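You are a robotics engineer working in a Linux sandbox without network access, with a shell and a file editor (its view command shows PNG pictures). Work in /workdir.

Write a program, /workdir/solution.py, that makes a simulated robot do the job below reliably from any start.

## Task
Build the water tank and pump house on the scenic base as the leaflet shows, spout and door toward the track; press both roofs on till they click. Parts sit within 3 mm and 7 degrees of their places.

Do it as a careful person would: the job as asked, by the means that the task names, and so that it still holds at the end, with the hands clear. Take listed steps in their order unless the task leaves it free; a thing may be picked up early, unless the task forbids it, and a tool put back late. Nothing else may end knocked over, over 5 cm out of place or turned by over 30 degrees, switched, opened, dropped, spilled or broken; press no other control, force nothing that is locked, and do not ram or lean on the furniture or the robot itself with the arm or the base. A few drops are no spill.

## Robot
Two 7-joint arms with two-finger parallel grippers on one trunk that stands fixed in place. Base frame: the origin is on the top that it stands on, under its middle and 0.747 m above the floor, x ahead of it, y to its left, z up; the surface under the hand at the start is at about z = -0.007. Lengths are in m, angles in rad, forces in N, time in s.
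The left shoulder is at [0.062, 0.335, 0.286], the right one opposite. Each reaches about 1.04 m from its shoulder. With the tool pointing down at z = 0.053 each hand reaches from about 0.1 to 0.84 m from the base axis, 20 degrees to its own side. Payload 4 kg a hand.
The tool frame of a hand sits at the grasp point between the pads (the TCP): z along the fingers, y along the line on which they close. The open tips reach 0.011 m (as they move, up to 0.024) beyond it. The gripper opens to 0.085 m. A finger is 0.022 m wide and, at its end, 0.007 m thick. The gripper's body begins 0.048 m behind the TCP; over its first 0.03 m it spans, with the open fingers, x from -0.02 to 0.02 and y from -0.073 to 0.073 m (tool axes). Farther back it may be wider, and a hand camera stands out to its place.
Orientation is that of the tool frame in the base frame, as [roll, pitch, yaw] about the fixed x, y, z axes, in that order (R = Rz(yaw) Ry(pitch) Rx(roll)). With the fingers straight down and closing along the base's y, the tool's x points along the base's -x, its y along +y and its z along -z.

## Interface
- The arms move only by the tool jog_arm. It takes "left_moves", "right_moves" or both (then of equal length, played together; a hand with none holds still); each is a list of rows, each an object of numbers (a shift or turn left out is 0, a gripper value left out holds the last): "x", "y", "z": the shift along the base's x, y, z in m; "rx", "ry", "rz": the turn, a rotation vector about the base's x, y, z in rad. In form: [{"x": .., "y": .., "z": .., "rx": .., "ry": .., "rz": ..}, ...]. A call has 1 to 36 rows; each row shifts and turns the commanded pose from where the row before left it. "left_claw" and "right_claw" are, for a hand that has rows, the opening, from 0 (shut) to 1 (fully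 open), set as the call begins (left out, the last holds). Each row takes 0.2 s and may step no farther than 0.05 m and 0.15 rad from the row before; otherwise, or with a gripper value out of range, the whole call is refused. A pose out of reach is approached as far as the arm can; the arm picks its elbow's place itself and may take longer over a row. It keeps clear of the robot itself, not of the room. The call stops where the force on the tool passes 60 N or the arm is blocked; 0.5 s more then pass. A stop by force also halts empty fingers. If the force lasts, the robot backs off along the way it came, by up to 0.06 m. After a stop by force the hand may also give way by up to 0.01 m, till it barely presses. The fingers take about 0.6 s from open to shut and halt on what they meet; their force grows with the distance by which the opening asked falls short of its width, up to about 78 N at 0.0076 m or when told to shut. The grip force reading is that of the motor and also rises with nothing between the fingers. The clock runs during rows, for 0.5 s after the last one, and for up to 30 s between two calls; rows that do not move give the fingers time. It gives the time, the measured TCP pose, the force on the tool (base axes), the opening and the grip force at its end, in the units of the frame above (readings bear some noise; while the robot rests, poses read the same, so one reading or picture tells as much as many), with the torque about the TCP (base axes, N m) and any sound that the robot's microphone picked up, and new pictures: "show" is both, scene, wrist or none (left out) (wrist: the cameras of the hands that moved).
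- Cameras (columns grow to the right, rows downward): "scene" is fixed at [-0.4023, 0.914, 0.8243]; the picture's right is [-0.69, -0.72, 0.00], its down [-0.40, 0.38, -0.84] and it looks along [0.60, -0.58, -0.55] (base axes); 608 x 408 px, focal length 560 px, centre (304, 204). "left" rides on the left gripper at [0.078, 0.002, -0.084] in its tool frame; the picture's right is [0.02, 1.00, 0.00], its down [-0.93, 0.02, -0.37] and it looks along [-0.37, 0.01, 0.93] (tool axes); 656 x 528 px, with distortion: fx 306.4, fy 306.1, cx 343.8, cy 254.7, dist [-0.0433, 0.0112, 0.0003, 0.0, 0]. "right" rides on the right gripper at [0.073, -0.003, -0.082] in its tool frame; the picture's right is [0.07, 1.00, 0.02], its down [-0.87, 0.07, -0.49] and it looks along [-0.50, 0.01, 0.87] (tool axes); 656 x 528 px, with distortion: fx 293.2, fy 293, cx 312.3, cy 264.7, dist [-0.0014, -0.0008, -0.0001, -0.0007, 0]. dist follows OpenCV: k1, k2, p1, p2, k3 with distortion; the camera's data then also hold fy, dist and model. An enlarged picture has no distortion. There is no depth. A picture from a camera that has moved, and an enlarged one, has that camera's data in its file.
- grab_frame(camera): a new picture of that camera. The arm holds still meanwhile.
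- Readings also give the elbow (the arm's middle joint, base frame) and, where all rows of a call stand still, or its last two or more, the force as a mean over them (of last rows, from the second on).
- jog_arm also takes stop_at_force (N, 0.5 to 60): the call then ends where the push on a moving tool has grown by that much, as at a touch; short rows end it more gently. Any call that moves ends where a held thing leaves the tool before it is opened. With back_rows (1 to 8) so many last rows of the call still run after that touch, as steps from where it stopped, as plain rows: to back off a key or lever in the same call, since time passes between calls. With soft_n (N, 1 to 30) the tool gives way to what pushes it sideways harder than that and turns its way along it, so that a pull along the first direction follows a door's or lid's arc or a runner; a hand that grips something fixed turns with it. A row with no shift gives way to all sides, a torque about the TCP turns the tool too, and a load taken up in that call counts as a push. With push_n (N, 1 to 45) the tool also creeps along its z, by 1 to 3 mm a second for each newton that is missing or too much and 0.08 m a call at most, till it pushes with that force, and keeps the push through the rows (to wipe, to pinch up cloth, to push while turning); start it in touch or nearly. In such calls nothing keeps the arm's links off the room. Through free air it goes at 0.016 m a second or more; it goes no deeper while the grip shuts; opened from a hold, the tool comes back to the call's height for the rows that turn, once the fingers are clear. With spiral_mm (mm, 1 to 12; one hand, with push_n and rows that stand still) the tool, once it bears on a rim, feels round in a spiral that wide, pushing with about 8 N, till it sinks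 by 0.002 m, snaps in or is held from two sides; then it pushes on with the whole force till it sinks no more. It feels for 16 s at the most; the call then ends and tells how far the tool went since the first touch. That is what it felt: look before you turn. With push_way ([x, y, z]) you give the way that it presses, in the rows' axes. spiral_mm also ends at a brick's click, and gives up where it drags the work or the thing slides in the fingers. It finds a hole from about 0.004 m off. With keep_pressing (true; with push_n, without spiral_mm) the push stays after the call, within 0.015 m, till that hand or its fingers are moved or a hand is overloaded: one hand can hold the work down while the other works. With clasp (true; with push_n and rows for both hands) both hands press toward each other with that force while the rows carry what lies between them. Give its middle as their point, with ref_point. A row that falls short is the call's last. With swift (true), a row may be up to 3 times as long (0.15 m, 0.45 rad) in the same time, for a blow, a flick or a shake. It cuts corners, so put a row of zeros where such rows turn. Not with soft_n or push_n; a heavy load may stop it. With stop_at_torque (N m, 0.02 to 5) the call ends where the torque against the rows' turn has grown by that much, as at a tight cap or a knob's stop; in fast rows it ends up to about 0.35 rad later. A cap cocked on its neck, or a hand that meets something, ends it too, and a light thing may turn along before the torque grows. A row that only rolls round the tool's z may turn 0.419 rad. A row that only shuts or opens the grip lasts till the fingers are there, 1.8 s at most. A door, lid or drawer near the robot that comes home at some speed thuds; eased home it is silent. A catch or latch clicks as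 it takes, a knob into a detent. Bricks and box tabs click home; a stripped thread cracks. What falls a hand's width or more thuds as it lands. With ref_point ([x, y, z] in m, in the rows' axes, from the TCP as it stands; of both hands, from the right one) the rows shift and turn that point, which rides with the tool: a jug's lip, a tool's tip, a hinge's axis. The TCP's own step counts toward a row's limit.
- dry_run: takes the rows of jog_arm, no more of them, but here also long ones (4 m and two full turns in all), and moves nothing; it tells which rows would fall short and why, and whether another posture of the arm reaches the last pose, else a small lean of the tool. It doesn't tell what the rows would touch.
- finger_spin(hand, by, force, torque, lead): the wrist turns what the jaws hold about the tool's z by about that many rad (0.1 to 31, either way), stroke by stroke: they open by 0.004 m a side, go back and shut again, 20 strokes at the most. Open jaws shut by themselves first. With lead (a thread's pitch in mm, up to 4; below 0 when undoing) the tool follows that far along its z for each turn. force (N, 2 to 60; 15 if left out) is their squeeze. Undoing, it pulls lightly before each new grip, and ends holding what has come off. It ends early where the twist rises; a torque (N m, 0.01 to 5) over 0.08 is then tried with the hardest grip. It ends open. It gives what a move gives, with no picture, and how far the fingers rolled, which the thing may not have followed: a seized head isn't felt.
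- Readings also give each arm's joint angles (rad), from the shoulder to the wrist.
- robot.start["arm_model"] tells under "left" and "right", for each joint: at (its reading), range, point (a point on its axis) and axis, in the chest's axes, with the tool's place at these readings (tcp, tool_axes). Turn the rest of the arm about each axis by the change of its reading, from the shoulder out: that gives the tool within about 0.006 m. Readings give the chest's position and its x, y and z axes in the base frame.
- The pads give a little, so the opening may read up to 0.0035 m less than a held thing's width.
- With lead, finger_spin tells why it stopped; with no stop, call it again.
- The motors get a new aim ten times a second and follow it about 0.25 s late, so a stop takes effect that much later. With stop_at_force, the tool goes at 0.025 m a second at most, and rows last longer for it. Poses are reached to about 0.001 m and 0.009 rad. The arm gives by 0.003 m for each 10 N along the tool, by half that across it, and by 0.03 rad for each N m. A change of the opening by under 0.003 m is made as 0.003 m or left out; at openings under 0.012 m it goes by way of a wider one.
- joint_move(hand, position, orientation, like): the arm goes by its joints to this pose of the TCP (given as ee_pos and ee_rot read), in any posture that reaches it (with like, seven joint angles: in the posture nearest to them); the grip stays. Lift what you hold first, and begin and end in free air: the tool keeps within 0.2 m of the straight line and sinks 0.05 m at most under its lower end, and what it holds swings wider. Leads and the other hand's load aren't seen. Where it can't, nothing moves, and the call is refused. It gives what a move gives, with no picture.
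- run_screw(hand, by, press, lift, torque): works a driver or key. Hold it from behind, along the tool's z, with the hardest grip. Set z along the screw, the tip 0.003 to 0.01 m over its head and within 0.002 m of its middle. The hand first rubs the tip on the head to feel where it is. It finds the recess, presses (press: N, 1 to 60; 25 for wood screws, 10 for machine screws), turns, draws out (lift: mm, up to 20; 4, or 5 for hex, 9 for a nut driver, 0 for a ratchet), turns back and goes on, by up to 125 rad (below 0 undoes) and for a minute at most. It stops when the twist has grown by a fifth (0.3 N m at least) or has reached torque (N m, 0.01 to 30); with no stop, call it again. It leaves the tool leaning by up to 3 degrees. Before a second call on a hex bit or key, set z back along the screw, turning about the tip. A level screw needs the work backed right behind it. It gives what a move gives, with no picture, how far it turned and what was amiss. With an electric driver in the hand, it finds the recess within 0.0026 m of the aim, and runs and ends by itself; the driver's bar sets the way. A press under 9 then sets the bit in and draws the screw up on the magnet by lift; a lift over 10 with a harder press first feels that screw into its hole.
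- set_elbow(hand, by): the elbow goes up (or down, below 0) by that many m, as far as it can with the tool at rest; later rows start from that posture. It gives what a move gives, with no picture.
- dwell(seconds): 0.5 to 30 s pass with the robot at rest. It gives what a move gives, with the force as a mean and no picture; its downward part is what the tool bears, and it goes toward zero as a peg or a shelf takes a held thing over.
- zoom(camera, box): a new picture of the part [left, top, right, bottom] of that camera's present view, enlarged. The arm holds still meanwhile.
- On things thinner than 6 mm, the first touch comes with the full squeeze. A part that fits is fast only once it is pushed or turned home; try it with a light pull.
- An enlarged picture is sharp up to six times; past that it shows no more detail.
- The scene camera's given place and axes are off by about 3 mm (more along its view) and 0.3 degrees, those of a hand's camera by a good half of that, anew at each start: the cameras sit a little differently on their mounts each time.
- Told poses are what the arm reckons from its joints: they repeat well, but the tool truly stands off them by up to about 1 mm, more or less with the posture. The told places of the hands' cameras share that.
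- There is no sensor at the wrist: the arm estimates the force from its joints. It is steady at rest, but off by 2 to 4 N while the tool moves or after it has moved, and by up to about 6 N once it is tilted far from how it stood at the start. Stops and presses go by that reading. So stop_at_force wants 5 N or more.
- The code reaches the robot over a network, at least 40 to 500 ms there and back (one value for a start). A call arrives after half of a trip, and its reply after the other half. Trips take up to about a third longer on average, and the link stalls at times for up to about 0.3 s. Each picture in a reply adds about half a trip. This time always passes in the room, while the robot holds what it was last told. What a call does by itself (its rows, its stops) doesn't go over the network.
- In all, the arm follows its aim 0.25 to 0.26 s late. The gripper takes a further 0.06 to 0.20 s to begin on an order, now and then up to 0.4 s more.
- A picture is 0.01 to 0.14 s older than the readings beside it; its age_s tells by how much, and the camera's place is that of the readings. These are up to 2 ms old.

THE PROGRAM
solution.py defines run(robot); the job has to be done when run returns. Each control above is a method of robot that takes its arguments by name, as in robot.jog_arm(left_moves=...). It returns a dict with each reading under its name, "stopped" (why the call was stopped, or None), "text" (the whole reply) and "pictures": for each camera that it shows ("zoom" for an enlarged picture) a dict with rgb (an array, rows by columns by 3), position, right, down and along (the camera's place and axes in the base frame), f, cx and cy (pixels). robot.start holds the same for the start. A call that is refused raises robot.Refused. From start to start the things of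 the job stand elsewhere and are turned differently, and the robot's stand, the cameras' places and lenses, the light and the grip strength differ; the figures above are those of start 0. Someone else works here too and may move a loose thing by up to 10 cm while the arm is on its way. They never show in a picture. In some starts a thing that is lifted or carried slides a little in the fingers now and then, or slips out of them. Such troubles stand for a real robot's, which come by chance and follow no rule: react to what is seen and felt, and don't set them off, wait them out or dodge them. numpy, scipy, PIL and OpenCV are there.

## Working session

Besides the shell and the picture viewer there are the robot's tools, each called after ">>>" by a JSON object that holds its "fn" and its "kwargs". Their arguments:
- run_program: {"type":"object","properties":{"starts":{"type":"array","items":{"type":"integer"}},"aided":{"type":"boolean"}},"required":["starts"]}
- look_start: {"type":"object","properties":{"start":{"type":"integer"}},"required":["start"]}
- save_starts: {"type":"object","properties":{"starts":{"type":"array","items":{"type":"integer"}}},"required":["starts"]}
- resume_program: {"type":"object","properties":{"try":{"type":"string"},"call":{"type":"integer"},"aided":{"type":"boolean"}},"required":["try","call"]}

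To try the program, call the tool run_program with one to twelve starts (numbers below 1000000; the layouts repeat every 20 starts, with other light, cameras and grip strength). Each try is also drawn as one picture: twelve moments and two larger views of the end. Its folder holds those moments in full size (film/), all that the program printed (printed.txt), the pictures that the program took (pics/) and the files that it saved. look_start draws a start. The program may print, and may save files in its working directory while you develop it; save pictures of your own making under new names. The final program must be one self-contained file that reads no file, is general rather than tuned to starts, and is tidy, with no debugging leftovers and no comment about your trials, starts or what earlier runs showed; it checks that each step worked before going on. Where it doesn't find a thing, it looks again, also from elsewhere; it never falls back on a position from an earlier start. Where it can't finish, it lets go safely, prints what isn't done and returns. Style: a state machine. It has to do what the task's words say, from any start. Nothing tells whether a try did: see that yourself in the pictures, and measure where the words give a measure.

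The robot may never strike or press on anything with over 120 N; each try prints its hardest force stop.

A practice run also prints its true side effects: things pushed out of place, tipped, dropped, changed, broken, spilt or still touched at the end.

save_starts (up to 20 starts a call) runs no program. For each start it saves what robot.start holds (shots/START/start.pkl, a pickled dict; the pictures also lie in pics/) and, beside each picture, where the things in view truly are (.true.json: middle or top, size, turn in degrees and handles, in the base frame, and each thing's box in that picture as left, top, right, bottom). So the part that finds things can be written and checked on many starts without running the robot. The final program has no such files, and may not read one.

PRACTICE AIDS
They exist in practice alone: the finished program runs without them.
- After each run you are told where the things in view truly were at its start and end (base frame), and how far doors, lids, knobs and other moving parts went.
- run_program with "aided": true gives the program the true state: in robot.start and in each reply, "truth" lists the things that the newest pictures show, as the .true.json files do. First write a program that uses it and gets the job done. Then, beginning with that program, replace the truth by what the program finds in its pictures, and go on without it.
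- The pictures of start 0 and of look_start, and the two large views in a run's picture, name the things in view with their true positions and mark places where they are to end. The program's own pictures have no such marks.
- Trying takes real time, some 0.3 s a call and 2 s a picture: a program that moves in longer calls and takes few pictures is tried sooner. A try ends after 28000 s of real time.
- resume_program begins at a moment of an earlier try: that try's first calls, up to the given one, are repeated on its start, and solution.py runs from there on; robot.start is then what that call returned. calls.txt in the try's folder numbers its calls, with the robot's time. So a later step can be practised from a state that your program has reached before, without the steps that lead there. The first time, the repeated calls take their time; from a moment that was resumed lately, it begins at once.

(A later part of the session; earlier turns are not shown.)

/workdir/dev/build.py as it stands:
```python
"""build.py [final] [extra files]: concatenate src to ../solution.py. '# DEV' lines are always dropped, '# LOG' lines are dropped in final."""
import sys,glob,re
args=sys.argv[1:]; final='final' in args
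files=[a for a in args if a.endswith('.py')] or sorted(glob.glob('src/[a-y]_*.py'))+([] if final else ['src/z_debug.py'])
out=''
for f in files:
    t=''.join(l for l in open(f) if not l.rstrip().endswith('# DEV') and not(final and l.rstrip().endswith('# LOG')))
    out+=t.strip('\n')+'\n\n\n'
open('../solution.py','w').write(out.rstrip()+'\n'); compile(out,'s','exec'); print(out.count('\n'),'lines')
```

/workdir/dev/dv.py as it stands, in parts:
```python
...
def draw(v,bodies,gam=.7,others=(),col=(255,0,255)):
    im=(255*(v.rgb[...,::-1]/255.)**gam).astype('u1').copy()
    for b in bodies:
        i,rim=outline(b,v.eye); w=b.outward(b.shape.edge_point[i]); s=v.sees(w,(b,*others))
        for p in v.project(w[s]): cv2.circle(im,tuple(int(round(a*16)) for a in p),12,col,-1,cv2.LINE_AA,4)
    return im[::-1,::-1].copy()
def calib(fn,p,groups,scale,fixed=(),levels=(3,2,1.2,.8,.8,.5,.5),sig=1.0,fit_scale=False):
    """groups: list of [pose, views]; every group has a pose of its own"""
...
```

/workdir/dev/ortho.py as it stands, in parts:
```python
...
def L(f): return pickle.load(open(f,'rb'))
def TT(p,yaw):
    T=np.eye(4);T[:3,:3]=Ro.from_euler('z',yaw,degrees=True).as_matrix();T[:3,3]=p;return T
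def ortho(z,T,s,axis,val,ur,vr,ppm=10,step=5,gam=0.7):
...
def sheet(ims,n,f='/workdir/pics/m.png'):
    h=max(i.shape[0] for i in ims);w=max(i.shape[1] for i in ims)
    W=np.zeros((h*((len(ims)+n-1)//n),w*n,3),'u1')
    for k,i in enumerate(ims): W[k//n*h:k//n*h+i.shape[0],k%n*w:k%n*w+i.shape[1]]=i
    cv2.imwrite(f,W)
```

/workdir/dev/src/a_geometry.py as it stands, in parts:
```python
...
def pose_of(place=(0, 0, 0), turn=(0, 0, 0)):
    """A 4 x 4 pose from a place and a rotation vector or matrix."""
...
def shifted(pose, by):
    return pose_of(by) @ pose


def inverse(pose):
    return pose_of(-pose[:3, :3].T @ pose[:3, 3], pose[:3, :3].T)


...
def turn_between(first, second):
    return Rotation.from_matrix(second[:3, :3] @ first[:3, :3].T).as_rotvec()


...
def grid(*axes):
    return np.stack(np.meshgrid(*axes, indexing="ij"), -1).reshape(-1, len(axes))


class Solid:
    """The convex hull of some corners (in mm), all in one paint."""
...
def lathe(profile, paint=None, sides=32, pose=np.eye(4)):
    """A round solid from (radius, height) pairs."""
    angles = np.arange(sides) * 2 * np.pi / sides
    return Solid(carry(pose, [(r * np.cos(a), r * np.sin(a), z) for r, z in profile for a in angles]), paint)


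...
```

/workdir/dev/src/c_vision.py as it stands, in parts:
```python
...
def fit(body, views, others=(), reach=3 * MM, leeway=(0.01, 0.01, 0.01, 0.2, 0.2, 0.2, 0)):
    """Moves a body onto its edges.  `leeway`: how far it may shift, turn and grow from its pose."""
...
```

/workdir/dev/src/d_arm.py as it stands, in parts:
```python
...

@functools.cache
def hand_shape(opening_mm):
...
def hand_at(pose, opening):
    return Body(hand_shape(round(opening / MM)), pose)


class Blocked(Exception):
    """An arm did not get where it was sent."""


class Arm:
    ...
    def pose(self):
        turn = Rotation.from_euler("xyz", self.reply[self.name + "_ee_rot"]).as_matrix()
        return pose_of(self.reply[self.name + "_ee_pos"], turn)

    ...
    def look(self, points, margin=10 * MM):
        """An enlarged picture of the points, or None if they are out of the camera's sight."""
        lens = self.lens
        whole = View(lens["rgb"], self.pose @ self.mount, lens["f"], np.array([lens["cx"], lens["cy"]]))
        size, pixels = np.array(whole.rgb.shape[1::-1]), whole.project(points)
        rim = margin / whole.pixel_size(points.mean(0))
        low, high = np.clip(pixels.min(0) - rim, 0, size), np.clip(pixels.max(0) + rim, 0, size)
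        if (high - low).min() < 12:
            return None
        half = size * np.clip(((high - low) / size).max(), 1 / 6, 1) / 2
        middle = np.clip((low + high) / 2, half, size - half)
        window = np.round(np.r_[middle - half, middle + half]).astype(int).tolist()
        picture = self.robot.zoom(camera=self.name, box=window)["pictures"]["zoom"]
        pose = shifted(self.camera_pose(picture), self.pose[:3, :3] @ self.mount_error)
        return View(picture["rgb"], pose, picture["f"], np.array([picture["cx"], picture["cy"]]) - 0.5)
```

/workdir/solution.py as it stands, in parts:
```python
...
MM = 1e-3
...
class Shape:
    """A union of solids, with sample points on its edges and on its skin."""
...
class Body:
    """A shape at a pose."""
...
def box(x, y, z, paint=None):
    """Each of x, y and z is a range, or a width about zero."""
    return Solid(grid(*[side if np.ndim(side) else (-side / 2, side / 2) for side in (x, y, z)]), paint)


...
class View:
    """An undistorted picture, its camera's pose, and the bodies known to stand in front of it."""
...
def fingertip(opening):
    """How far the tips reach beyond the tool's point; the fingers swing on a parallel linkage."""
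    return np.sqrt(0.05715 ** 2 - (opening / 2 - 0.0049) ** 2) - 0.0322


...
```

>>> {"fn": "run_program", "kwargs": {"starts": [34,22,30,45], "aided": true}}

```text
start 34: the program ran to its end; ended at 245 s after 152 calls; force stops 0; side effects: none; picture: runs/007_start34/film.png
truly, at the start (base frame, m): scenic base middle [0.37, 0.01, 0.017], turned -102.0 degrees; red pipe casing middle [0.279, 0.317, -0.001], turned 89.0 degrees; timber frame middle [0.38, 0.399, 0.02], turned 78.0 degrees; timber frame middle [0.37, 0.353, 0.02], turned 78.0 degrees; tank platform middle [0.49, 0.4, 0.0], turned 27.0 degrees; water tank middle [0.445, 0.214, 0.018], turned 62.0 degrees; white model ladder middle [0.347, 0.246, 0.043], turned -102.0 degrees; door wall middle [0.27, -0.231, 0.013], turned 126.0 degrees; two-window wall middle [0.223, -0.217, 0.013], turned 84.0 degrees; end wall middle [0.213, -0.269, 0.013], turned 116.0 degrees; end wall middle [0.193, -0.315, 0.013], turned 135.0 degrees; brick chimney middle [0.228, -0.162, 0.007], turned -93.0 degrees; round green roof middle [0.434, 0.313, 0.01], turned -151.0 degrees; grey gabled roof middle [0.367, -0.276, 0.003], turned 166.0 degrees; water stop leaflet middle [0.601, 0.029, 0.123], turned -104.0 degrees; water tank parts board middle [0.404, 0.309, -0.003], turned -102.0 degrees
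truly, at the end (base frame, m): scenic base middle [0.37, 0.01, 0.017], turned -102.0 degrees; red pipe casing middle [0.279, 0.317, -0.001], turned 89.0 degrees; timber frame middle [0.38, 0.399, 0.02], turned 78.0 degrees; timber frame middle [0.37, 0.353, 0.02], turned 78.0 degrees; tank platform middle [0.49, 0.4, 0.0], turned 27.0 degrees; water tank middle [0.445, 0.214, 0.018], turned 62.0 degrees; white model ladder middle [0.347, 0.246, 0.043], turned -102.0 degrees; door wall middle [0.27, -0.231, 0.013], turned 126.0 degrees; two-window wall middle [0.223, -0.217, 0.013], turned 84.0 degrees; end wall middle [0.213, -0.269, 0.013], turned 116.0 degrees; end wall middle [0.193, -0.315, 0.013], turned 135.0 degrees; brick chimney middle [0.228, -0.162, 0.007], turned -93.0 degrees; round green roof middle [0.434, 0.313, 0.01], turned -151.0 degrees; grey gabled roof middle [0.367, -0.276, 0.003], turned 166.0 degrees; water tank parts board middle [0.404, 0.309, -0.003], turned -102.0 degrees; pump house parts board middle [0.259, -0.268, 0.001], turned -110.0 degrees
l [0, 0, 0] [-0.2  -0.2   0.1  -5.94  4.03 -2.41] [-0.2 -0.2 -0. ] [ 0.4 -0.6 -0.7] -0.033
l [0, 0, 0] [-0.1  -0.4  -0.    5.24 -0.33 -2.4 ] [-0.2 -0.3 -0. ] [-0.2  0.8 -0.5] -0.026
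l [0, 0, 0] [ 0.7   0.2   0.3   4.31  0.03 -2.4 ] [0.7 0.3 0.2] [-0.4  0.6 -0.6] -0.028
l [0, 0, 0] [ 0.1  -0.1   0.1  -1.33  7.6  -2.42] [-0.1  0.1  0.1] [-0.9  1.7 -0.9] -0.031
l [0.0006, 0, 0] [-0.5   0.2  -0.    4.31  0.05  5.6 ] [-0.5  0.2 -0.2] [-0.6  0.5 -0.4] -0.024
l [0, 0, 0] [ 0.   -0.4  -0.   -2.03 -5.21 -2.41] [ 0.  -0.5 -0.2] [-1.1 -0.5 -0.3] -0.028
l [0, -0.001, 0] [ 0.3  -0.2  -0.2  -1.33  7.6  -2.42] [ 0.1  0.1 -0.3] [-1.1 -0.8 -0.1] -0.033
l [0, 0, 0] [ 0.    0.7   0.5  -3.88 -4.5   5.6 ] [0.2 0.5 0.4] [-0.4  1.  -1.4] -0.026
l [0, 0, -0.005] [-0.3  -0.3   0.2   3.37  0.39 -3.4 ] [-0.2 -0.3  0.5] [-0.2  0.8 -0.8] -0.028
l [0, 0, 0] [-0.2  -0.3  -0.7   3.01 -0.54 -3.41] [-0.2 -0.3 -0.5] [-0.3  1.  -0.6] -0.028
l [0, 0, -0.02] [ 0.1  -0.1   0.7   3.01 -0.52  6.59] [ 0.1 -0.2  0.8] [-0.8 -0.1 -0.5] -0.026

r [0, 0, 0] [-1.   -0.4   0.6   4.08  3.3   2.41] [-0.6 -0.1  0.6] [-0.4 -0.7 -0.8] -0.047
r [0, 0, 0] [ 0.2  -0.7  -0.8  -2.65 -1.47  2.41] [-0.3 -0.5 -0.7] [-0.2 -0.1  0.1] -0.04
r [0, 0, 0] [ 0.4  -0.1   0.4   4.45  2.35 -5.59] [ 0.3 -0.1  0.4] [ 0.1  0.2 -0.1] -0.045
r [0, 0, 0] [ 0.4   0.    0.4  -7.05  4.32  2.39] [0.4 0.  0.4] [1.3 0.6 0.3] -0.042
r [0.0006, 0, 0] [-0.2   0.   -0.5  -3.15 -2.94  2.41] [-0.2  0.1 -0.6] [ 1.7 -0.2 -0.1] -0.042
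r [0, 0, 0] [-0.3   0.2   0.6   4.45  2.35 -5.59] [-0.3  0.1  0.4] [ 0.9  0.2 -1. ] -0.045
r [0, -0.001, 0] [ 0.2   0.3   0.4  -2.22 -2.57  2.41] [0.1 0.3 0.3] [ 1.8 -0.9  0.2] -0.042
r [0, 0, 0] [ 0.1   0.3  -0.8   4.87  1.27  4.41] [ 0.3  0.3 -0.7] [ 1.6 -0.9  0.6] -0.049
r [0, 0, -0.005] [ 0.2  -0.9   0.2  -2.59 -1.63 -5.59] [ 0.2 -0.7  0.5] [ 1.9 -0.5  1.4] -0.04
r [0, 0, 0] [-0.3   0.1   0.5  -3.15 -2.94  2.41] [-0.3  0.1  0.4] [ 0.8 -1.3  0.7] -0.042
r [0, 0, -0.02] [-0.6   0.3  -0.7   4.08  3.3   2.41] [-0.4  0.5 -0.5] [ 0.6 -1.2 -0.2] -0.049
 -1.27, -0.19]
right_moment: [0.27, 0.1, 0.16]
right_width: 0.0852
right_grasp_force: 0.1
right_joint angles: [0.689, 0.541, -0.049, 1.963, 0.035, 0.635, 1.187]
right_elbow: [0.2309, -0.1959, 0.647]
chest position: [0.0, 0.0001, 0.2857]
chest axes: [[1.0, 0.0, 0.0], [0.0, 1.0, 0.0], [0.0, 0.0, 1.0]]

start 22: the program ran to its end; ended at 228 s after 152 calls; force stops 0; side effects: none; picture: runs/007_start22/film.png
truly, at the start (base frame, m): scenic base middle [0.36, 0.05, 0.028], turned -79.0 degrees; red pipe casing middle [0.166, 0.337, 0.026], turned 68.0 degrees; timber frame middle [0.214, 0.398, 0.032], turned 118.0 degrees; timber frame middle [0.221, 0.369, 0.032], turned 101.0 degrees; tank platform middle [0.305, 0.465, 0.012], turned 83.0 degrees; water tank middle [0.342, 0.35, 0.03], turned 180.0 degrees; white model ladder middle [0.243, 0.252, 0.057], turned -79.0 degrees; door wall middle [0.372, -0.154, 0.024], turned 40.0 degrees; two-window wall middle [0.334, -0.179, 0.024], turned -73.0 degrees; end wall middle [0.368, -0.262, 0.024], turned -59.0 degrees; end wall middle [0.364, -0.302, 0.024], turned -87.0 degrees; brick chimney middle [0.426, -0.304, 0.017], turned -25.0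 degrees; round green roof middle [0.436, -0.163, 0.021], turned 5.0 degrees; grey gabled roof middle [0.335, 0.235, 0.019], turned -83.0 degrees; water stop leaflet middle [0.572, 0.139, 0.132], turned -80.0 degrees; pump house parts board middle [0.388, -0.216, 0.011], turned -82.0 degrees
truly, at the end (base frame, m): scenic base middle [0.36, 0.05, 0.028], turned -79.0 degrees; red pipe casing middle [0.166, 0.337, 0.026], turned 68.0 degrees; timber frame middle [0.214, 0.398, 0.032], turned 118.0 degrees; timber frame middle [0.221, 0.369, 0.032], turned 101.0 degrees; tank platform middle [0.305, 0.465, 0.012], turned 83.0 degrees; water tank middle [0.342, 0.35, 0.03], turned 180.0 degrees; white model ladder middle [0.243, 0.252, 0.057], turned -79.0 degrees; door wall middle [0.372, -0.154, 0.024], turned 40.0 degrees; two-window wall middle [0.334, -0.179, 0.024], turned -73.0 degrees; end wall middle [0.368, -0.262, 0.024], turned -59.0 degrees; end wall middle [0.364, -0.302, 0.024], turned -87.0 degrees; brick chimney middle [0.426, -0.304, 0.017], turned -25.0 degrees; round green roof middle [0.436, -0.163, 0.021], turned 5.0 degrees; grey gabled roof middle [0.335, 0.235, 0.019], turned -83.0 degrees; water tank parts board middle [0.274, 0.339, 0.007], turned -79.0 degrees; pump house parts board middle [0.388, -0.216, 0.011], turned -82.0 degrees
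l [0, 0, 0] [-0.8   0.4  -0.1   0.15  0.38 -4.41] [-0.7  0.3  0.3] [-0.4 -0.5  0.1] -0.054
l [0, 0, 0] [ 0.2  -0.1  -0.7   0.15  0.38 -4.41] [ 0.1 -0.1 -0.7] [-0.7  0.4  0. ] -0.054
l [0, 0, 0] [ 0.3  -0.4   0.5   0.15  0.38  4.59] [ 0.3 -0.2  0.3] [-2.7 -0.4 -0.1] -0.052
l [0, 0, 0] [ 0.3  -0.2   0.4   0.15  0.38  4.59] [ 0.3 -0.2  0.4] [-2.5 -0.4  0. ] -0.052
l [0.0006, 0, 0] [-0.5  -0.1  -0.7  -0.22 -0.55 -4.41] [-0.4 -0.2 -0.5] [-0.3  0.5 -0.2] -0.054
l [0, 0, 0] [ 0.2   0.8   0.5  -0.22 -0.55 -4.41] [0.1 0.7 0.4] [-0.9 -0.3  0. ] -0.054
l [0, -0.001, 0] [-0.7  -0.7   0.6   0.21  0.55  4.59] [-0.7 -0.5  0.6] [ 0.6  0.2 -0.8] -0.052
l [0, 0, 0] [ 0.6   0.5  -0.9   0.21  0.55  4.59] [ 0.6  0.4 -0.7] [ 0.6 -0.4  0.8] -0.052
l [0, 0, -0.005] [ 0.3   0.    0.3  -0.15 -0.38 -4.41] [0.3 0.1 0.3] [-0.7  0.7  0.4] -0.026
l [0, 0, 0] [ 0.3   0.    0.3  -0.15 -0.38 -4.41] [0.3 0.1 0.3] [-0.7  0.8  0.5] -0.026
l [0, 0, -0.02] [-0.4  -0.1   0.4   0.15  0.38  4.59] [-0.2 -0.3  0.6] [-1.3  0.5  0.5] -0.024

r [0, 0, 0] [-0.3  -0.4   0.2   0.58 -1.48 -0.59] [-0.5 -0.1  0.3] [-0.4  1.2  0.3] -0.044
r [0, 0, 0] [-0.5  -0.1   0.2   0.58 -1.48 -0.59] [-0.5 -0.1  0.2] [-0.3  1.1  0.2] -0.044
r [0, 0, 0] [ 0.   -0.2  -0.1  -3.33  5.78  1.4 ] [ 0.1 -0.1  0.4] [-0.8  0.9  0.4] -0.045
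r [0, 0, 0] [ 0.2  -0.4  -1.    4.44  2.37  1.41] [ 0.3 -0.3 -0.9] [-1.   1.1  0.3] -0.049
r [0.0006, 0, 0] [ 0.1   0.9   0.5  -5.94 -4.03  1.41] [0.2 0.7 0.5] [-1.2  0.7  0.3] -0.04
r [0, 0, 0] [ 0.   -0.3   0.6   4.87  1.26  1.41] [ 0.1 -0.3  0.5] [-0.8  1.3  0.3] -0.049
r [0, -0.001, 0] [ 0.2  -0.1  -1.1  -2.02  5.21 -0.59] [ 0.2 -0.1 -1. ] [-0.8  1.2  0.8] -0.045
r [0, 0, 0] [-0.5   0.2   0.1  -3.16 -2.93 -5.59] [-0.5  0.3  0.1] [-0.4  1.5  0.4] -0.04
r [0, 0, -0.005] [ 0.5   0.2   0.1   4.83 -4.12  2.4 ] [0.5 0.1 0.3] [-1.3  0.7  0.2] -0.047
r [0, 0, 0] [-0.2   0.2   0.1  -0.54  6.87  3.41] [0.  0.1 0.2] [-1.4  0.6 -0.5] -0.049
r [0, 0, -0.02] [-0.1  -0.2   0.8  -2.44  0.77 -4.59] [-0.1 -0.3  0.7] [-0.8  1.1 -0.6] -0.044
, -0.7]
right_moment: [-0.1, -0.02, 0.11]
right_width: 0.0852
right_grasp_force: 0.1
right_joint angles: [0.696, 0.539, -0.044, 1.962, 0.04, 0.642, 1.171]
right_elbow: [0.2291, -0.1959, 0.6471]
chest position: [-0.0001, -0.0001, 0.2858]
chest axes: [[1.0, 0.0, 0.0], [0.0, 1.0, 0.0], [0.0, 0.0, 1.0]]

start 30: the program ran to its end; ended at 258 s after 152 calls; force stops 0; side effects: none; picture: runs/007_start30/film.png
truly, at the start (base frame, m): scenic base middle [0.323, 0.01, 0.023], turned -90.0 degrees; red pipe casing middle [0.197, 0.44, 0.021], turned 53.0 degrees; timber frame middle [0.253, 0.391, 0.027], turned 90.0 degrees; timber frame middle [0.258, 0.359, 0.027], turned 90.0 degrees; tank platform middle [0.342, 0.429, 0.007], turned 52.0 degrees; water tank middle [0.352, 0.223, 0.025], turned 37.0 degrees; white model ladder middle [0.252, 0.238, 0.049], turned -90.0 degrees; door wall middle [0.218, -0.221, 0.019], turned -179.0 degrees; two-window wall middle [0.255, -0.207, 0.019], turned 82.0 degrees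; end wall middle [0.229, -0.295, 0.019], turned 177.0 degrees; end wall middle [0.237, -0.325, 0.019], turned 72.0 degrees; brick chimney middle [0.267, -0.32, 0.013], turned -36.0 degrees; round green roof middle [0.329, -0.202, 0.017], turned 56.0 degrees; grey gabled roof middle [0.314, 0.328, 0.015], turned 20.0 degrees; water stop leaflet middle [0.532, 0.057, 0.13], turned -89.0 degrees; pump house parts board middle [0.263, -0.267, 0.007], turned -93.0 degrees
truly, at the end (base frame, m): scenic base middle [0.25, 0.016, 0.023], turned -89.0 degrees; red pipe casing middle [0.197, 0.44, 0.021], turned 53.0 degrees; timber frame middle [0.253, 0.391, 0.027], turned 90.0 degrees; timber frame middle [0.258, 0.359, 0.027], turned 90.0 degrees; tank platform middle [0.342, 0.429, 0.007], turned 52.0 degrees; water tank middle [0.352, 0.223, 0.025], turned 37.0 degrees; white model ladder middle [0.252, 0.238, 0.049], turned -90.0 degrees; door wall middle [0.218, -0.221, 0.019], turned -179.0 degrees; two-window wall middle [0.255, -0.207, 0.019], turned 82.0 degrees; end wall middle [0.229, -0.295, 0.019], turned 177.0 degrees; end wall middle [0.237, -0.325, 0.019], turned 72.0 degrees; brick chimney middle [0.267, -0.32, 0.013], turned -36.0 degrees; round green roof middle [0.329, -0.202, 0.017], turned 56.0 degrees; grey gabled roof middle [0.314, 0.328, 0.015], turned 20.0 degrees; water tank parts board middle [0.294, 0.31, 0.004], turned -90.0 degrees; pump house parts board middle [0.263, -0.267, 0.007], turned -93.0 degrees
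l [0, 0, 0] [-0.5   0.2  -0.6  -3.36  5.16  0.58] [-0.4  0.1 -0.2] [ 0.4  0.7 -0.5] -0.044
l [0, 0, 0] [ 0.7   0.3  -0.2   2.22 -2.57  0.59] [ 0.3  0.2 -0.1] [-0.3  1.2 -1.5] -0.037
l [0, 0, 0] [ 0.3   0.2  -0.2   2.22 -2.57  0.59] [ 0.3  0.2 -0.1] [-0.3  1.2 -1.5] -0.037
l [0, 0, 0] [-0.1   0.   -0.1  -4.08  3.29  0.59] [-0.1  0.  -0.1] [ 0.   1.1 -1.4] -0.044
l [0.0006, 0, 0] [-0.7   0.   -0.1  -4.08  3.29  0.59] [-0.7  0.  -0.1] [ 0.   1.1 -1.4] -0.044
l [0, 0, 0] [ 1.    0.   -0.    8.91  3.61  0.62] [ 0.9  0.  -0. ] [-0.1  0.6 -2. ] -0.037
l [0, -0.001, 0] [-0.4   0.4  -0.    3.15 -2.93  0.59] [-0.2  0.3  0.1] [ 0.1  0.  -1.8] -0.037
l [0, 0, 0] [-0.1  -0.8  -0.2  -1.28  2.21 -6.41] [-0.2 -0.8  0.1] [ 0.5 -0.2 -0.9] -0.044
l [0, 0, -0.005] [ 0.3   0.6  -0.4  -1.29  2.21  2.59] [ 0.4  0.5 -0.1] [-0.4  0.7 -0.9] -0.042
l [0, 0, 0] [-0.5  -0.2  -0.2  -2.08  0.17  2.59] [-0.5 -0.1 -0.2] [ 0.5  0.3 -0.7] -0.042
l [0, 0, -0.02] [ 0.6  -0.3   0.2  -1.29  2.21  2.59] [ 0.7 -0.4  0.4] [1.2 0.5 0.8] -0.042

r [0, 0, 0] [ 0.2  -0.1  -0.7   5.24  0.34  4.4 ] [0.  0.2 0.2] [-0.6  0.1  0.5] -0.031
r [0, 0, 0] [ 0.    0.4   0.1  -6.17 -0.68 -4.6 ] [0.  0.3 0.1] [-1.   0.8 -1.2] -0.023
r [0, 0, 0] [ 0.1  -0.6   0.4   4.31 -0.03  4.4 ] [ 0.3 -0.7 -0.1] [-0.4  0.6 -1.1] -0.03
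r [0, 0, 0] [-0.6   0.   -0.2   1.65  1.28  2.41] [-0.6 -0.1 -0.2] [ 0.   0.1 -0.5] -0.03
r [0.0006, 0, 0] [-0.2   0.4  -0.3   1.65  1.28  2.41] [-0.2  0.4 -0.3] [ 0.1  0.2 -0.2] -0.03
r [0, 0, 0] [ 0.1   0.2   0.9  -3.37 -5.15 -5.58] [0.1 0.  0.8] [0.4 2.1 0.1] -0.021
r [0, -0.001, 0] [ 0.4  -0.3  -0.6   1.71  1.11  4.41] [ 0.4 -0.1 -0.6] [ 0.9  2.2 -0.3] -0.03
r [0, 0, 0] [ 0.4  -0.1   0.4   2.01  0.34 -6.59] [ 0.3 -0.1  0.3] [ 0.6  1.9 -1.4] -0.028
r [0, 0, -0.005] [-0.5   0.7  -0.2   2.01  0.35  4.41] [-0.5  0.8 -0. ] [ 0.3  0.6 -1.2] -0.031
r [0, 0, 0] [ 0.4  -0.3  -0.1   2.01  0.35  3.41] [ 0.4 -0.3 -0.1] [ 0.2  0.6 -1.2] -0.031
r [0, 0, -0.02] [-0.4  -0.9  -0.4  -4.95  7.3  -6.6 ] [-0.3 -0.8 -0.2] [ 1.2 -0.6 -0.3] -0.03
1.16, -0.57, -0.24]
right_moment: [0.13, 0.29, 0.28]
right_width: 0.0853
right_grasp_force: 0.2
right_joint angles: [0.703, 0.543, -0.03, 1.958, 0.023, 0.649, 1.19]
right_elbow: [0.229, -0.194, 0.646]
chest position: [0.0, -0.0, 0.2858]
chest axes: [[1.0, 0.0, 0.0], [0.0, 1.0, 0.0], [0.0, 0.0, 1.0]]

start 45: the program ran to its end; ended at 238 s after 152 calls; force stops 0; side effects: none; picture: runs/007_start45/film.png
truly, at the start (base frame, m): scenic base middle [0.31, 0.02, 0.019], turned -96.0 degrees; red pipe casing middle [0.245, 0.298, 0.023], turned -73.0 degrees; timber frame middle [0.292, 0.397, 0.023], turned 97.0 degrees; timber frame middle [0.28, 0.364, 0.023], turned 85.0 degrees; tank platform middle [0.403, 0.402, 0.003], turned -150.0 degrees; water tank middle [0.345, 0.336, 0.021], turned -84.0 degrees; white model ladder middle [0.271, 0.246, 0.048], turned -95.0 degrees; door wall middle [0.207, -0.208, 0.015], turned 78.0 degrees; two-window wall middle [0.269, -0.226, 0.015], turned 83.0 degrees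; end wall middle [0.216, -0.293, 0.015], turned 168.0 degrees; end wall middle [0.206, -0.341, 0.015], turned 48.0 degrees; brick chimney middle [0.244, -0.169, 0.008], turned 13.0 degrees; round green roof middle [0.367, 0.252, 0.012], turned 170.0 degrees; grey gabled roof middle [0.342, -0.276, 0.01], turned 95.0 degrees; water stop leaflet middle [0.512, -0.061, 0.123], turned -96.0 degrees; water tank parts board middle [0.323, 0.322, -0.002], turned -95.0 degrees
truly, at the end (base frame, m): scenic base middle [0.31, 0.02, 0.019], turned -96.0 degrees; red pipe casing middle [0.245, 0.298, 0.023], turned -73.0 degrees; timber frame middle [0.292, 0.397, 0.023], turned 97.0 degrees; timber frame middle [0.28, 0.364, 0.023], turned 85.0 degrees; tank platform middle [0.403, 0.402, 0.003], turned -150.0 degrees; water tank middle [0.345, 0.336, 0.021], turned -84.0 degrees; white model ladder middle [0.271, 0.246, 0.048], turned -95.0 degrees; door wall middle [0.207, -0.208, 0.015], turned 78.0 degrees; two-window wall middle [0.269, -0.226, 0.015], turned 83.0 degrees; end wall middle [0.216, -0.293, 0.015], turned 168.0 degrees; end wall middle [0.206, -0.341, 0.015], turned 48.0 degrees; brick chimney middle [0.244, -0.169, 0.008], turned 13.0 degrees; round green roof middle [0.367, 0.252, 0.012], turned 170.0 degrees; grey gabled roof middle [0.342, -0.276, 0.01], turned 95.0 degrees; water tank parts board middle [0.323, 0.322, -0.002], turned -95.0 degrees; pump house parts board middle [0.259, -0.269, 0.002], turned -102.0 degrees
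l [0, 0, 0] [-0.7   0.   -0.1   2.44  0.76 -2.41] [-0.8  0.   0.7] [ 0.2 -0.5 -1.9] -0.038
l [0, 0, 0] [ 0.9  -0.2  -0.6   1.65 -1.27  6.59] [ 0.9 -0.2 -0.5] [ 0.5 -0.5 -1.6] -0.037
l [0, 0, 0] [-0.7   0.2   0.4   0.22  0.55 -2.41] [-0.7  0.2  0.2] [ 0.9 -1.6 -1.7] -0.04
l [0, 0, 0] [-0.6   0.2   0.3   0.22  0.55 -2.41] [-0.6  0.2  0.3] [ 1.1 -1.6 -1.6] -0.04
l [0.0006, 0, 0] [ 0.4  -0.2  -0.7   0.22  0.55 -1.41] [ 0.4 -0.2 -0.6] [ 0.5 -2.1 -2. ] -0.04
l [0, 0, 0] [ 0.2  -0.1   0.4  -0.15 -0.38  5.59] [0.2 0.  0.3] [ 0.  -2.7 -2.2] -0.037
l [0, -0.001, 0] [ 0.   -0.6   0.5  -0.22 -0.55 -2.41] [ 0.  -0.4  0.4] [-0.3 -2.8 -2.1] -0.04
l [0, 0, 0] [ 0.1   0.9  -0.6  -0.15 -0.38 -0.41] [ 0.2  0.8 -0.5] [ 0.2 -2.9 -1.6] -0.04
l [0, 0, -0.005] [-0.6  -0.4  -0.4   2.44  0.77  5.59] [-0.4 -0.5 -0. ] [-0.3 -2.1 -1.5] -0.038
l [0, 0, 0] [ 0.5   0.2  -0.    1.65 -1.28 -1.41] [ 0.5  0.2 -0.1] [-0.7 -1.9 -1.8] -0.04
l [0, 0, -0.02] [-0.6  -0.1   0.   -4.85  6.82 -2.42] [-0.5 -0.1  0.2] [ 0.1 -0.8 -1.7] -0.049

r [0, 0, 0] [-0.6   0.2   0.4  -0.22  0.55  1.41] [-0.7  0.1 -0.1] [ 0.4  1.3 -1.1] -0.047
r [0, 0, 0] [ 0.8  -0.2  -0.    0.58 -1.48  1.41] [ 0.7 -0.1 -0. ] [-0.4  1.6 -0.7] -0.047
r [0, 0, 0] [ 0.   -0.2  -0.1  -3.16  2.63 -4.6 ] [ 0.  -0.2  0.1] [ 0.3  1.6 -1.2] -0.045
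r [0, 0, 0] [ 0.   -0.2  -0.   -3.16  2.63 -4.6 ] [ 0.  -0.2  0.1] [ 0.4  1.6 -1.2] -0.045
r [0.0006, 0, 0] [-0.1   0.3   0.1   1.67 -4.28  4.41] [-0.1  0.4  0.2] [ 0.3  1.5 -1. ] -0.049
r [0, 0, 0] [-0.7   0.2  -0.   -3.17  2.62  4.4 ] [-0.7  0.1 -0. ] [-0.4  1.  -1.6] -0.049
r [0, -0.001, 0] [ 0.   -0.2  -0.1   3.52 -3.56 -4.6 ] [ 0.  -0.1 -0.1] [-0.5  0.  -0.2] -0.047
r [0, 0, 0] [ 0.1   0.   -0.2  -3.17  2.62  4.4 ] [ 0.   0.  -0.1] [-0.4  0.6 -0.1] -0.049
r [0, 0, -0.005] [-0.3  -0.3  -0.3  -3.16  2.63 -4.6 ] [-0.1 -0.2 -0. ] [-0.6  1.  -0.6] -0.047
r [0, 0, 0] [ 0.4   0.   -0.1   4.87  1.27  4.41] [ 0.6  0.  -0.2] [0.3 1.2 0.7] -0.054
r [0, 0, -0.02] [-0.1  -0.3  -0.3  -3.16 -2.93 -4.59] [ 0.  -0.1 -0.1] [-0.6  0.9 -0.3] -0.044
 -0.29]
right_moment: [-0.15, -0.15, 0.03]
right_width: 0.0852
right_grasp_force: 0.1
right_joint angles: [0.698, 0.539, -0.044, 1.965, 0.044, 0.637, 1.166]
right_elbow: [0.2289, -0.195, 0.6471]
chest position: [0.0001, -0.0001, 0.2858]
chest axes: [[1.0, 0.0, 0.0], [0.0, 1.0, 0.0], [0.0, 0.0, 1.0]]
```

```bash
cd /workdir/dev
cat > t2.py <<'E'
from dv import *
from src.d_arm import *
import params as M, json
S=json.load(open('scales.json'))
def load(st):
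    D=L(f'../runs/007_start{st}/data.pkl'); return D
def W(d): return View(d['rgb'],d['pose'],d['focal'],d['centre'])
if __name__=='__main__':
  ims=[]
  for st,n in((34,'l'),(22,'r')):
    D=load(st)
    for k in (0,2):
        d=D[f'{n}pads{k}'];w=d['opening']/MM;tip=fingertip(d['opening'])/MM
        sh=Shape([box(22,(j*w/2,j*(w/2+7)),(tip-37.5,tip)) for j in(-1,1)])
        ims.append(draw(W(d),[Body(sh,d['tool'])],.5))
  sheet(ims,2)
E
python t2.py
```

```text
(no output)
```

View /workdir/pics/m.png

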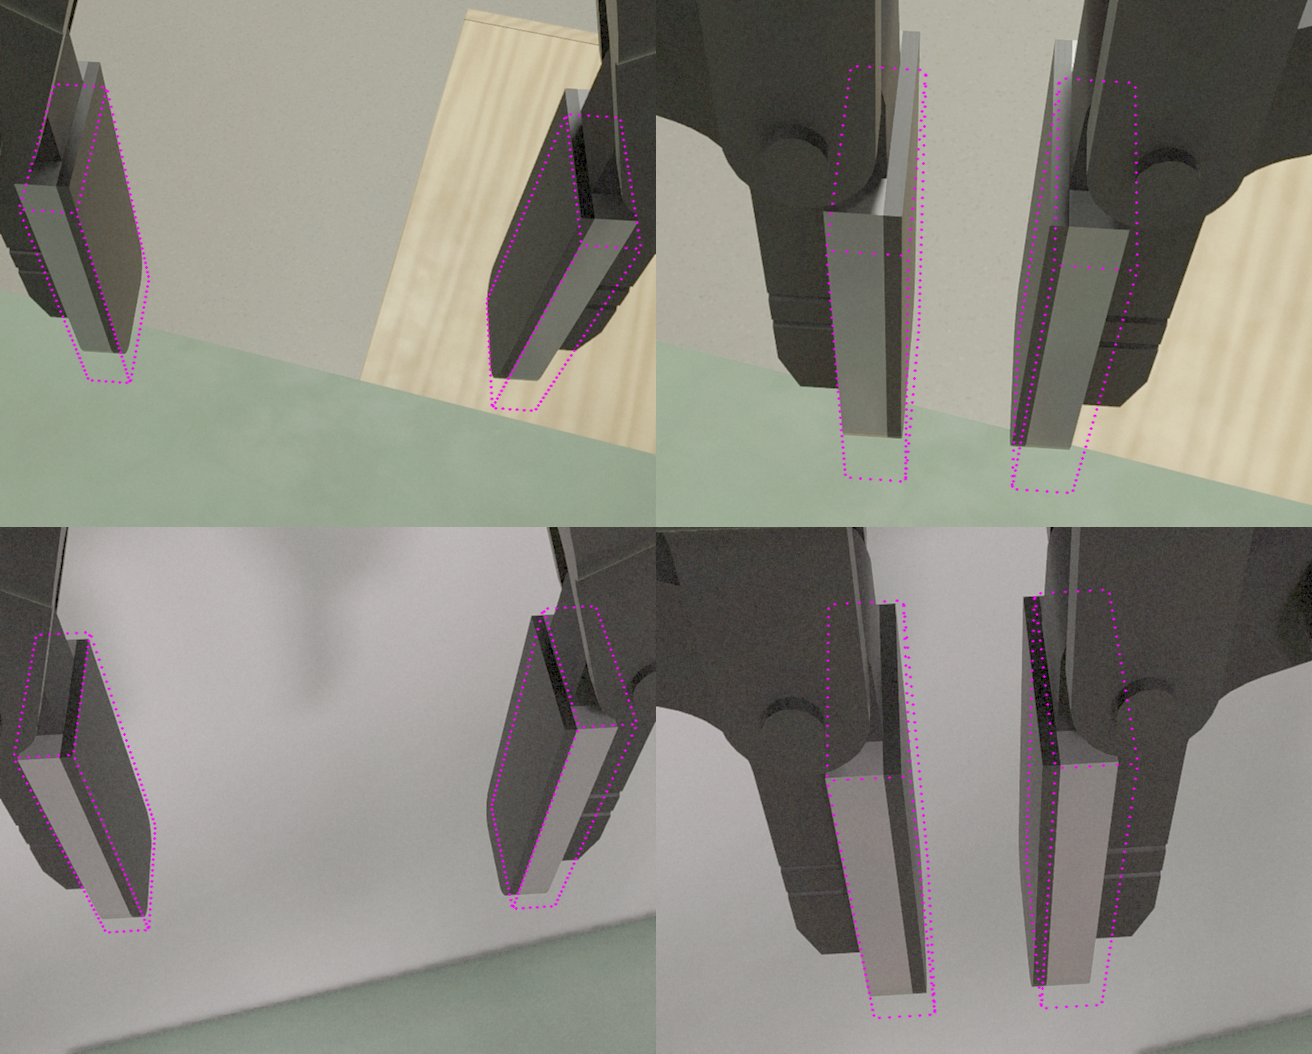

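```bash
cd /workdir/dev && cat > t3.py <<'E'
from t2 import *
def pads(p,w=60):
    tip=fingertip(w*MM)/MM
    prof=[(i*(11-p['r']+p['r']*np.cos(a)),tip-p['r']+p['r']*np.sin(a)) for a in np.linspace(0,np.pi/2,6) for i in(-1,1)]+[(i*11,tip-p['l']) for i in(-1,1)]
    return [Solid([(x,j*(w/2+y),z) for x,z in prof for y in ys],pt) for j in(-1,1) for ys,pt in(((p['o'],p['a']),'black'),((p['a'],p['b']),'grey'))]
def back(w):
    tip=fingertip(w*MM)/MM
    return Shape([box(16,(j*(w/2+7.5),j*(w/2+15)),(tip-38,tip-4)) for j in(-1,1)]+[box(26,(j*(w/2+2.2),j*(w/2+30)),(tip-70,tip-41)) for j in(-1,1)],.01,.02)
p0=dict(r=5,l=37.5,a=1.4,b=7.2,o=0.)
base=Shape(M.base(dict(M.P['base'],bh=20,sh=7,kh=6,flh=6,ch=36,ph=36,ih=30)),2*MM,6*MM)
for st in(34,22,45):
    D=load(st);t=[t for t in D['truth'] if t['name']=='scenic base'][0];s=S[st%20] if isinstance(S,list) else S[str(st%20)]
    for n in 'lr':
        E=[]
        for k in range(3):
            d=D[f'{n}pads{k}'];w=d['opening']/MM;v=W(d);sh=Shape(pads(p0,w));best=None
            for o in grid([0],[-2,0,2],[-3,0,3]):
                T=d['tool']@pose_of(o*MM);v.screens=[Body(back(w),T)]
                f=fit(Body(sh,T),[v],reach=2*MM,leeway=(.003,)*3+(0,)*4)
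                if best is None or f.support>best.support:best=f
            e=-(inverse(d['tool'])@best.body.pose)[:3,3];E.append(e);print(st,n,round(w,1),e*1e3,round(best.support,2),round(best.doubt*1e3,2),end=' | ')
            v.screens=[Body(back(w),best.body.pose)]
            if k==1 and st!=45: calib(lambda p:pads(p,w),p0,[[best.body.pose,[v]]],[1.],levels=(.8,.5,.5))
            else: print()
        for lab,e in(('raw',E[0]*0),('pad',E[0])):
            R=[]
            for k in range(4):
                d=D[f'{n}spin{k}'];v=W(d);v.pose=shifted(v.pose,d['tool'][:3,:3]@e);v.screens=[hand_at(d['tool'],.085)]
                T=TT([*t['centre'][:2],t['foot_top_z'][0]+.02*s],t['yaw'])
                f=fit(Body(base,T,s),[v],reach=4*MM,leeway=(.005,)*3+(.003,.003,.03,0));R.append(np.r_[(f.body.pose[:3,3]-T[:3,3])*1e3,turn_between(T,f.body.pose)*1e3,f.support])
            R=np.array(R);print('   ',lab,'mean',R.mean(0).round(2),'sd',R.std(0).round(2))
E
python t3.py
```

```text
34 l 60.4 [ 1.737 -0.734  2.408] 0.79 0.06 | 
34 l 30.4 [ 1.555 -0.736  2.941] 0.79 0.1 | r=4.97(0.54) l=37.46(0.40) a=1.58(0.11) b=6.62(0.15) o=0.02(0.09)
34 l 12.4 [ 1.352 -0.745  3.339] 0.8 0.21 | 
    raw mean [0. 0. 0. 0. 0. 0. 0.] sd [0. 0. 0. 0. 0. 0. 0.]
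    pad mean [0. 0. 0. 0. 0. 0. 0.] sd [0. 0. 0. 0. 0. 0. 0.]
34 r 60.4 [-1.024 -1.656 -0.001] 0.79 0.06 | 
34 r 30.0 [-1.939 -1.626  1.352] 0.76 0.09 | r=4.96(0.53) l=37.46(0.39) a=1.72(0.10) b=6.75(0.14) o=0.15(0.08)
34 r 12.0 [-3.065 -1.478  2.562] 0.75 0.19 | 
    raw mean [0. 0. 0. 0. 0. 0. 0.] sd [0. 0. 0. 0. 0. 0. 0.]
    pad mean [0. 0. 0. 0. 0. 0. 0.] sd [0. 0. 0. 0. 0. 0. 0.]
22 l 60.3 [-0.618  0.077  2.928] 0.78 0.07 | 
22 l 30.3 [-1.045  0.089  3.735] 0.77 0.11 | r=4.98(0.53) l=37.49(0.39) a=1.68(0.11) b=6.75(0.15) o=0.14(0.09)
22 l 12.3 [-2.184  0.059  5.756] 0.74 0.21 | 
    raw mean [0. 0. 0. 0. 0. 0. 0.] sd [0. 0. 0. 0. 0. 0. 0.]
    pad mean [0. 0. 0. 0. 0. 0. 0.] sd [0. 0. 0. 0. 0. 0. 0.]
22 r 60.0 [ 1.294 -0.893 -1.611] 0.81 0.06 | 
22 r 30.3 [ 1.467 -0.871 -1.453] 0.8 0.1 | r=4.88(0.54) l=37.58(0.40) a=1.60(0.11) b=6.67(0.15) o=0.04(0.09)
22 r 12.3 [ 1.308 -0.877 -0.974] 0.8 0.2 | 
    raw mean [0. 0. 0. 0. 0. 0. 0.] sd [0. 0. 0. 0. 0. 0. 0.]
    pad mean [0. 0. 0. 0. 0. 0. 0.] sd [0. 0. 0. 0. 0. 0. 0.]
45 l 60.4 [ 1.405 -0.857  1.947] 0.81 0.06 | 
45 l 30.4 [ 1.246 -0.839  2.477] 0.8 0.1 | 
45 l 12.4 [ 1.091 -0.84   3.005] 0.8 0.22 | 
    raw mean [0. 0. 0. 0. 0. 0. 0.] sd [0. 0. 0. 0. 0. 0. 0.]
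    pad mean [0. 0. 0. 0. 0. 0. 0.] sd [0. 0. 0. 0. 0. 0. 0.]
45 r 60.4 [-0.828 -0.414 -0.081] 0.79 0.07 | 
45 r 30.0 [-1.631 -0.394  1.358] 0.78 0.1 | 
45 r 12.4 [-0.879 -0.411  0.503] 0.78 0.18 | 
    raw mean [0. 0. 0. 0. 0. 0. 0.] sd [0. 0. 0. 0. 0. 0. 0.]
    pad mean [0. 0. 0. 0. 0. 0. 0.] sd [0. 0. 0. 0. 0. 0. 0.]
```

```bash
cd /workdir/dev && python - <<'E'
s=open('src/d_arm.py').read()
a=s.index('@functools.cache'); b=s.index('class Blocked')
s=s[:a]+'''def pad_solid(opening_mm, side, layer, paint=None):
    """A layer of a finger's pad, which has rounded corners at its tip."""
    tip, arc = fingertip(opening_mm * MM) / MM, np.linspace(0, np.pi / 2, 5)
    border = [(11, tip - 37.5), *zip(6 + 5 * np.cos(arc), tip - 5 + 5 * np.sin(arc))]
    return Solid([(i * x, side * (opening_mm / 2 + y), z) for x, z in border for y in layer for i in (-1, 1)],
                 paint)


@functools.cache
def hand_shape(opening_mm, with_wrist):
    tip, face = fingertip(opening_mm * MM) / MM, opening_mm / 2
    solids = [box(40, 76, (-95, -48))]
    if with_wrist:
        solids += [lathe([(20, -48), (40, -85), (47, -150), (47, -360)], sides=12),
                   box((-58, 100), 42, (-125, -79)), box((0, 80), 92, (-178, -143))]
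    back = [(7.5, face + y, tip - z) for y, z in ((6, 4), (10, 5), (13.5, 13), (15, 38), (6, 38))]
    knuckle = [(13.5, face + y, tip - z) for y, z in ((1.5, 38), (16, 35), (30, 37), (30, 50), (1.5, 50))]
    links = [(19.5, face + 1.5, tip - 44), (19.5, face + 8, tip - 38), (19.5, 6, -60),
             (13.5, face + 30, tip - 40), (15, 62 + face / 4, -55), (19.5, 62, -95)]
    for side in (-1, 1):
        solids += [pad_solid(opening_mm, side, (0, 7))]
        solids += [Solid([(i * x, side * y, z) for x, y, z in corners for i in (-1, 1)])
                   for corners in (back, knuckle, links)]
    return Shape(solids, edge_step=8 * MM, skin_step=20 * MM)


def hand_at(pose, opening, with_wrist=True):
    return Body(hand_shape(round(opening / MM), with_wrist), pose)


'''+s[b:]
s=s.replace('''np.array([picture["cx"], picture["cy"]]) - 0.5)''','''np.array([picture["cx"], picture["cy"]]) - 0.5,
                    [hand_at(self.pose, self.opening, with_wrist=False)])''')
open('src/d_arm.py','w').write(s)
E
sed -i "s/hand_at(d\['tool'\],.085)/hand_at(d['tool'],.085,False)/; s/a=1.4,b=7.2,o=0./a=1.65,b=6.68,o=0.07/; s/for k in range(3):/for k in range(1):/" t3.py; python t3.py
```

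```text
34 l 60.4 [ 2.111 -0.729  1.998] 0.93 0.05 | 
    raw mean [ 0.59  0.27  1.91 -0.44 -0.69 -3.8   0.79] sd [1.35 1.32 0.26 0.73 1.22 4.56 0.03]
    pad mean [ 0.9  -0.51 -0.11 -0.39 -0.63 -0.88  0.81] sd [0.11 0.14 0.28 0.77 1.19 0.64 0.02]
34 r 60.4 [-0.65  -1.679 -0.36 ] 0.93 0.06 | 
    raw mean [ 1.63 -0.48 -0.59 -1.01 -1.95 -3.87  0.8 ] sd [0.85 1.55 0.77 1.79 0.82 0.68 0.04]
    pad mean [ 0.69 -0.31  0.31 -0.07 -0.94 -3.79  0.82] sd [0.24 0.38 0.21 2.45 1.92 0.61 0.02]
22 l 60.3 [-0.278  0.066  2.541] 0.91 0.05 | 
    raw mean [ 0.13  0.64  1.86 -0.06 -0.9  -0.62  0.78] sd [0.42 0.21 0.19 2.1  3.75 0.32 0.02]
    pad mean [ 0.06  0.74 -0.68 -0.1  -0.89 -0.62  0.78] sd [0.24 0.06 0.19 2.07 3.75 0.32 0.02]
22 r 60.0 [ 1.699 -0.881 -2.03 ] 0.95 0.05 | 
    raw mean [ 0.27 -0.19 -2.74  0.57 -0.75 -1.05  0.82] sd [0.93 0.74 0.19 1.66 4.05 0.23 0.02]
    pad mean [ 0.11  0.61 -0.7   0.56 -0.78 -1.06  0.82] sd [0.6  0.25 0.19 1.65 4.05 0.23 0.02]
45 l 60.4 [ 1.771 -0.866  1.527] 0.94 0.05 | 
    raw mean [-0.07  0.32  1.31 -0.26  0.2   0.47  0.8 ] sd [1.08 0.78 0.12 2.48 2.9  0.6  0.01]
    pad mean [ 0.47 -0.31 -0.23 -0.43  0.12  0.62  0.8 ] sd [0.32 0.58 0.13 2.46 3.   0.56 0.01]
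45 r 60.4 [-0.477 -0.412 -0.42 ] 0.95 0.06 | 
    raw mean [ 0.26 -0.13 -0.68 -0.06  0.32 -1.26  0.82] sd [0.44 0.92 0.18 2.79 2.55 0.69 0.02]
    pad mean [ 0.04 -0.28 -0.26 -0.07  0.32 -1.27  0.82] sd [0.35 0.54 0.18 2.78 2.55 0.69 0.02]
```

```bash
cd /workdir/dev && cat > t4.py <<'E'
from t2 import *
from ortho import ortho
def Zd(d): return dict(rgb=d['rgb'],position=d['pose'][:3,3],right=d['pose'][:3,0],down=d['pose'][:3,1],along=d['pose'][:3,2],f=d['focal'],cx=d['centre'][0]+.5,cy=d['centre'][1]+.5)
ims=[]
for st,n,c,yaw,z0 in((34,'l',[.404,.309],-102,-.0097),(34,'r',[.259,-.268],-110,-.0097),(45,'l',[.323,.322],-95,-.0095),(45,'r',[.259,-.269],-102,-.0095)):
    D=load(st);s=S[st%20] if isinstance(S,list) else S[str(st%20)]
    o=[ortho(Zd(D[f'{n}side0_{j}']),TT([*c,z0],yaw),s,'z',6,(-125,125),(-95,95),ppm=3.2,step=20,gam=.8) for j in range(4)]
    ims.append(np.max(o,0))
sheet(ims,2)
E
python t4.py
```

```text
(no output)
```

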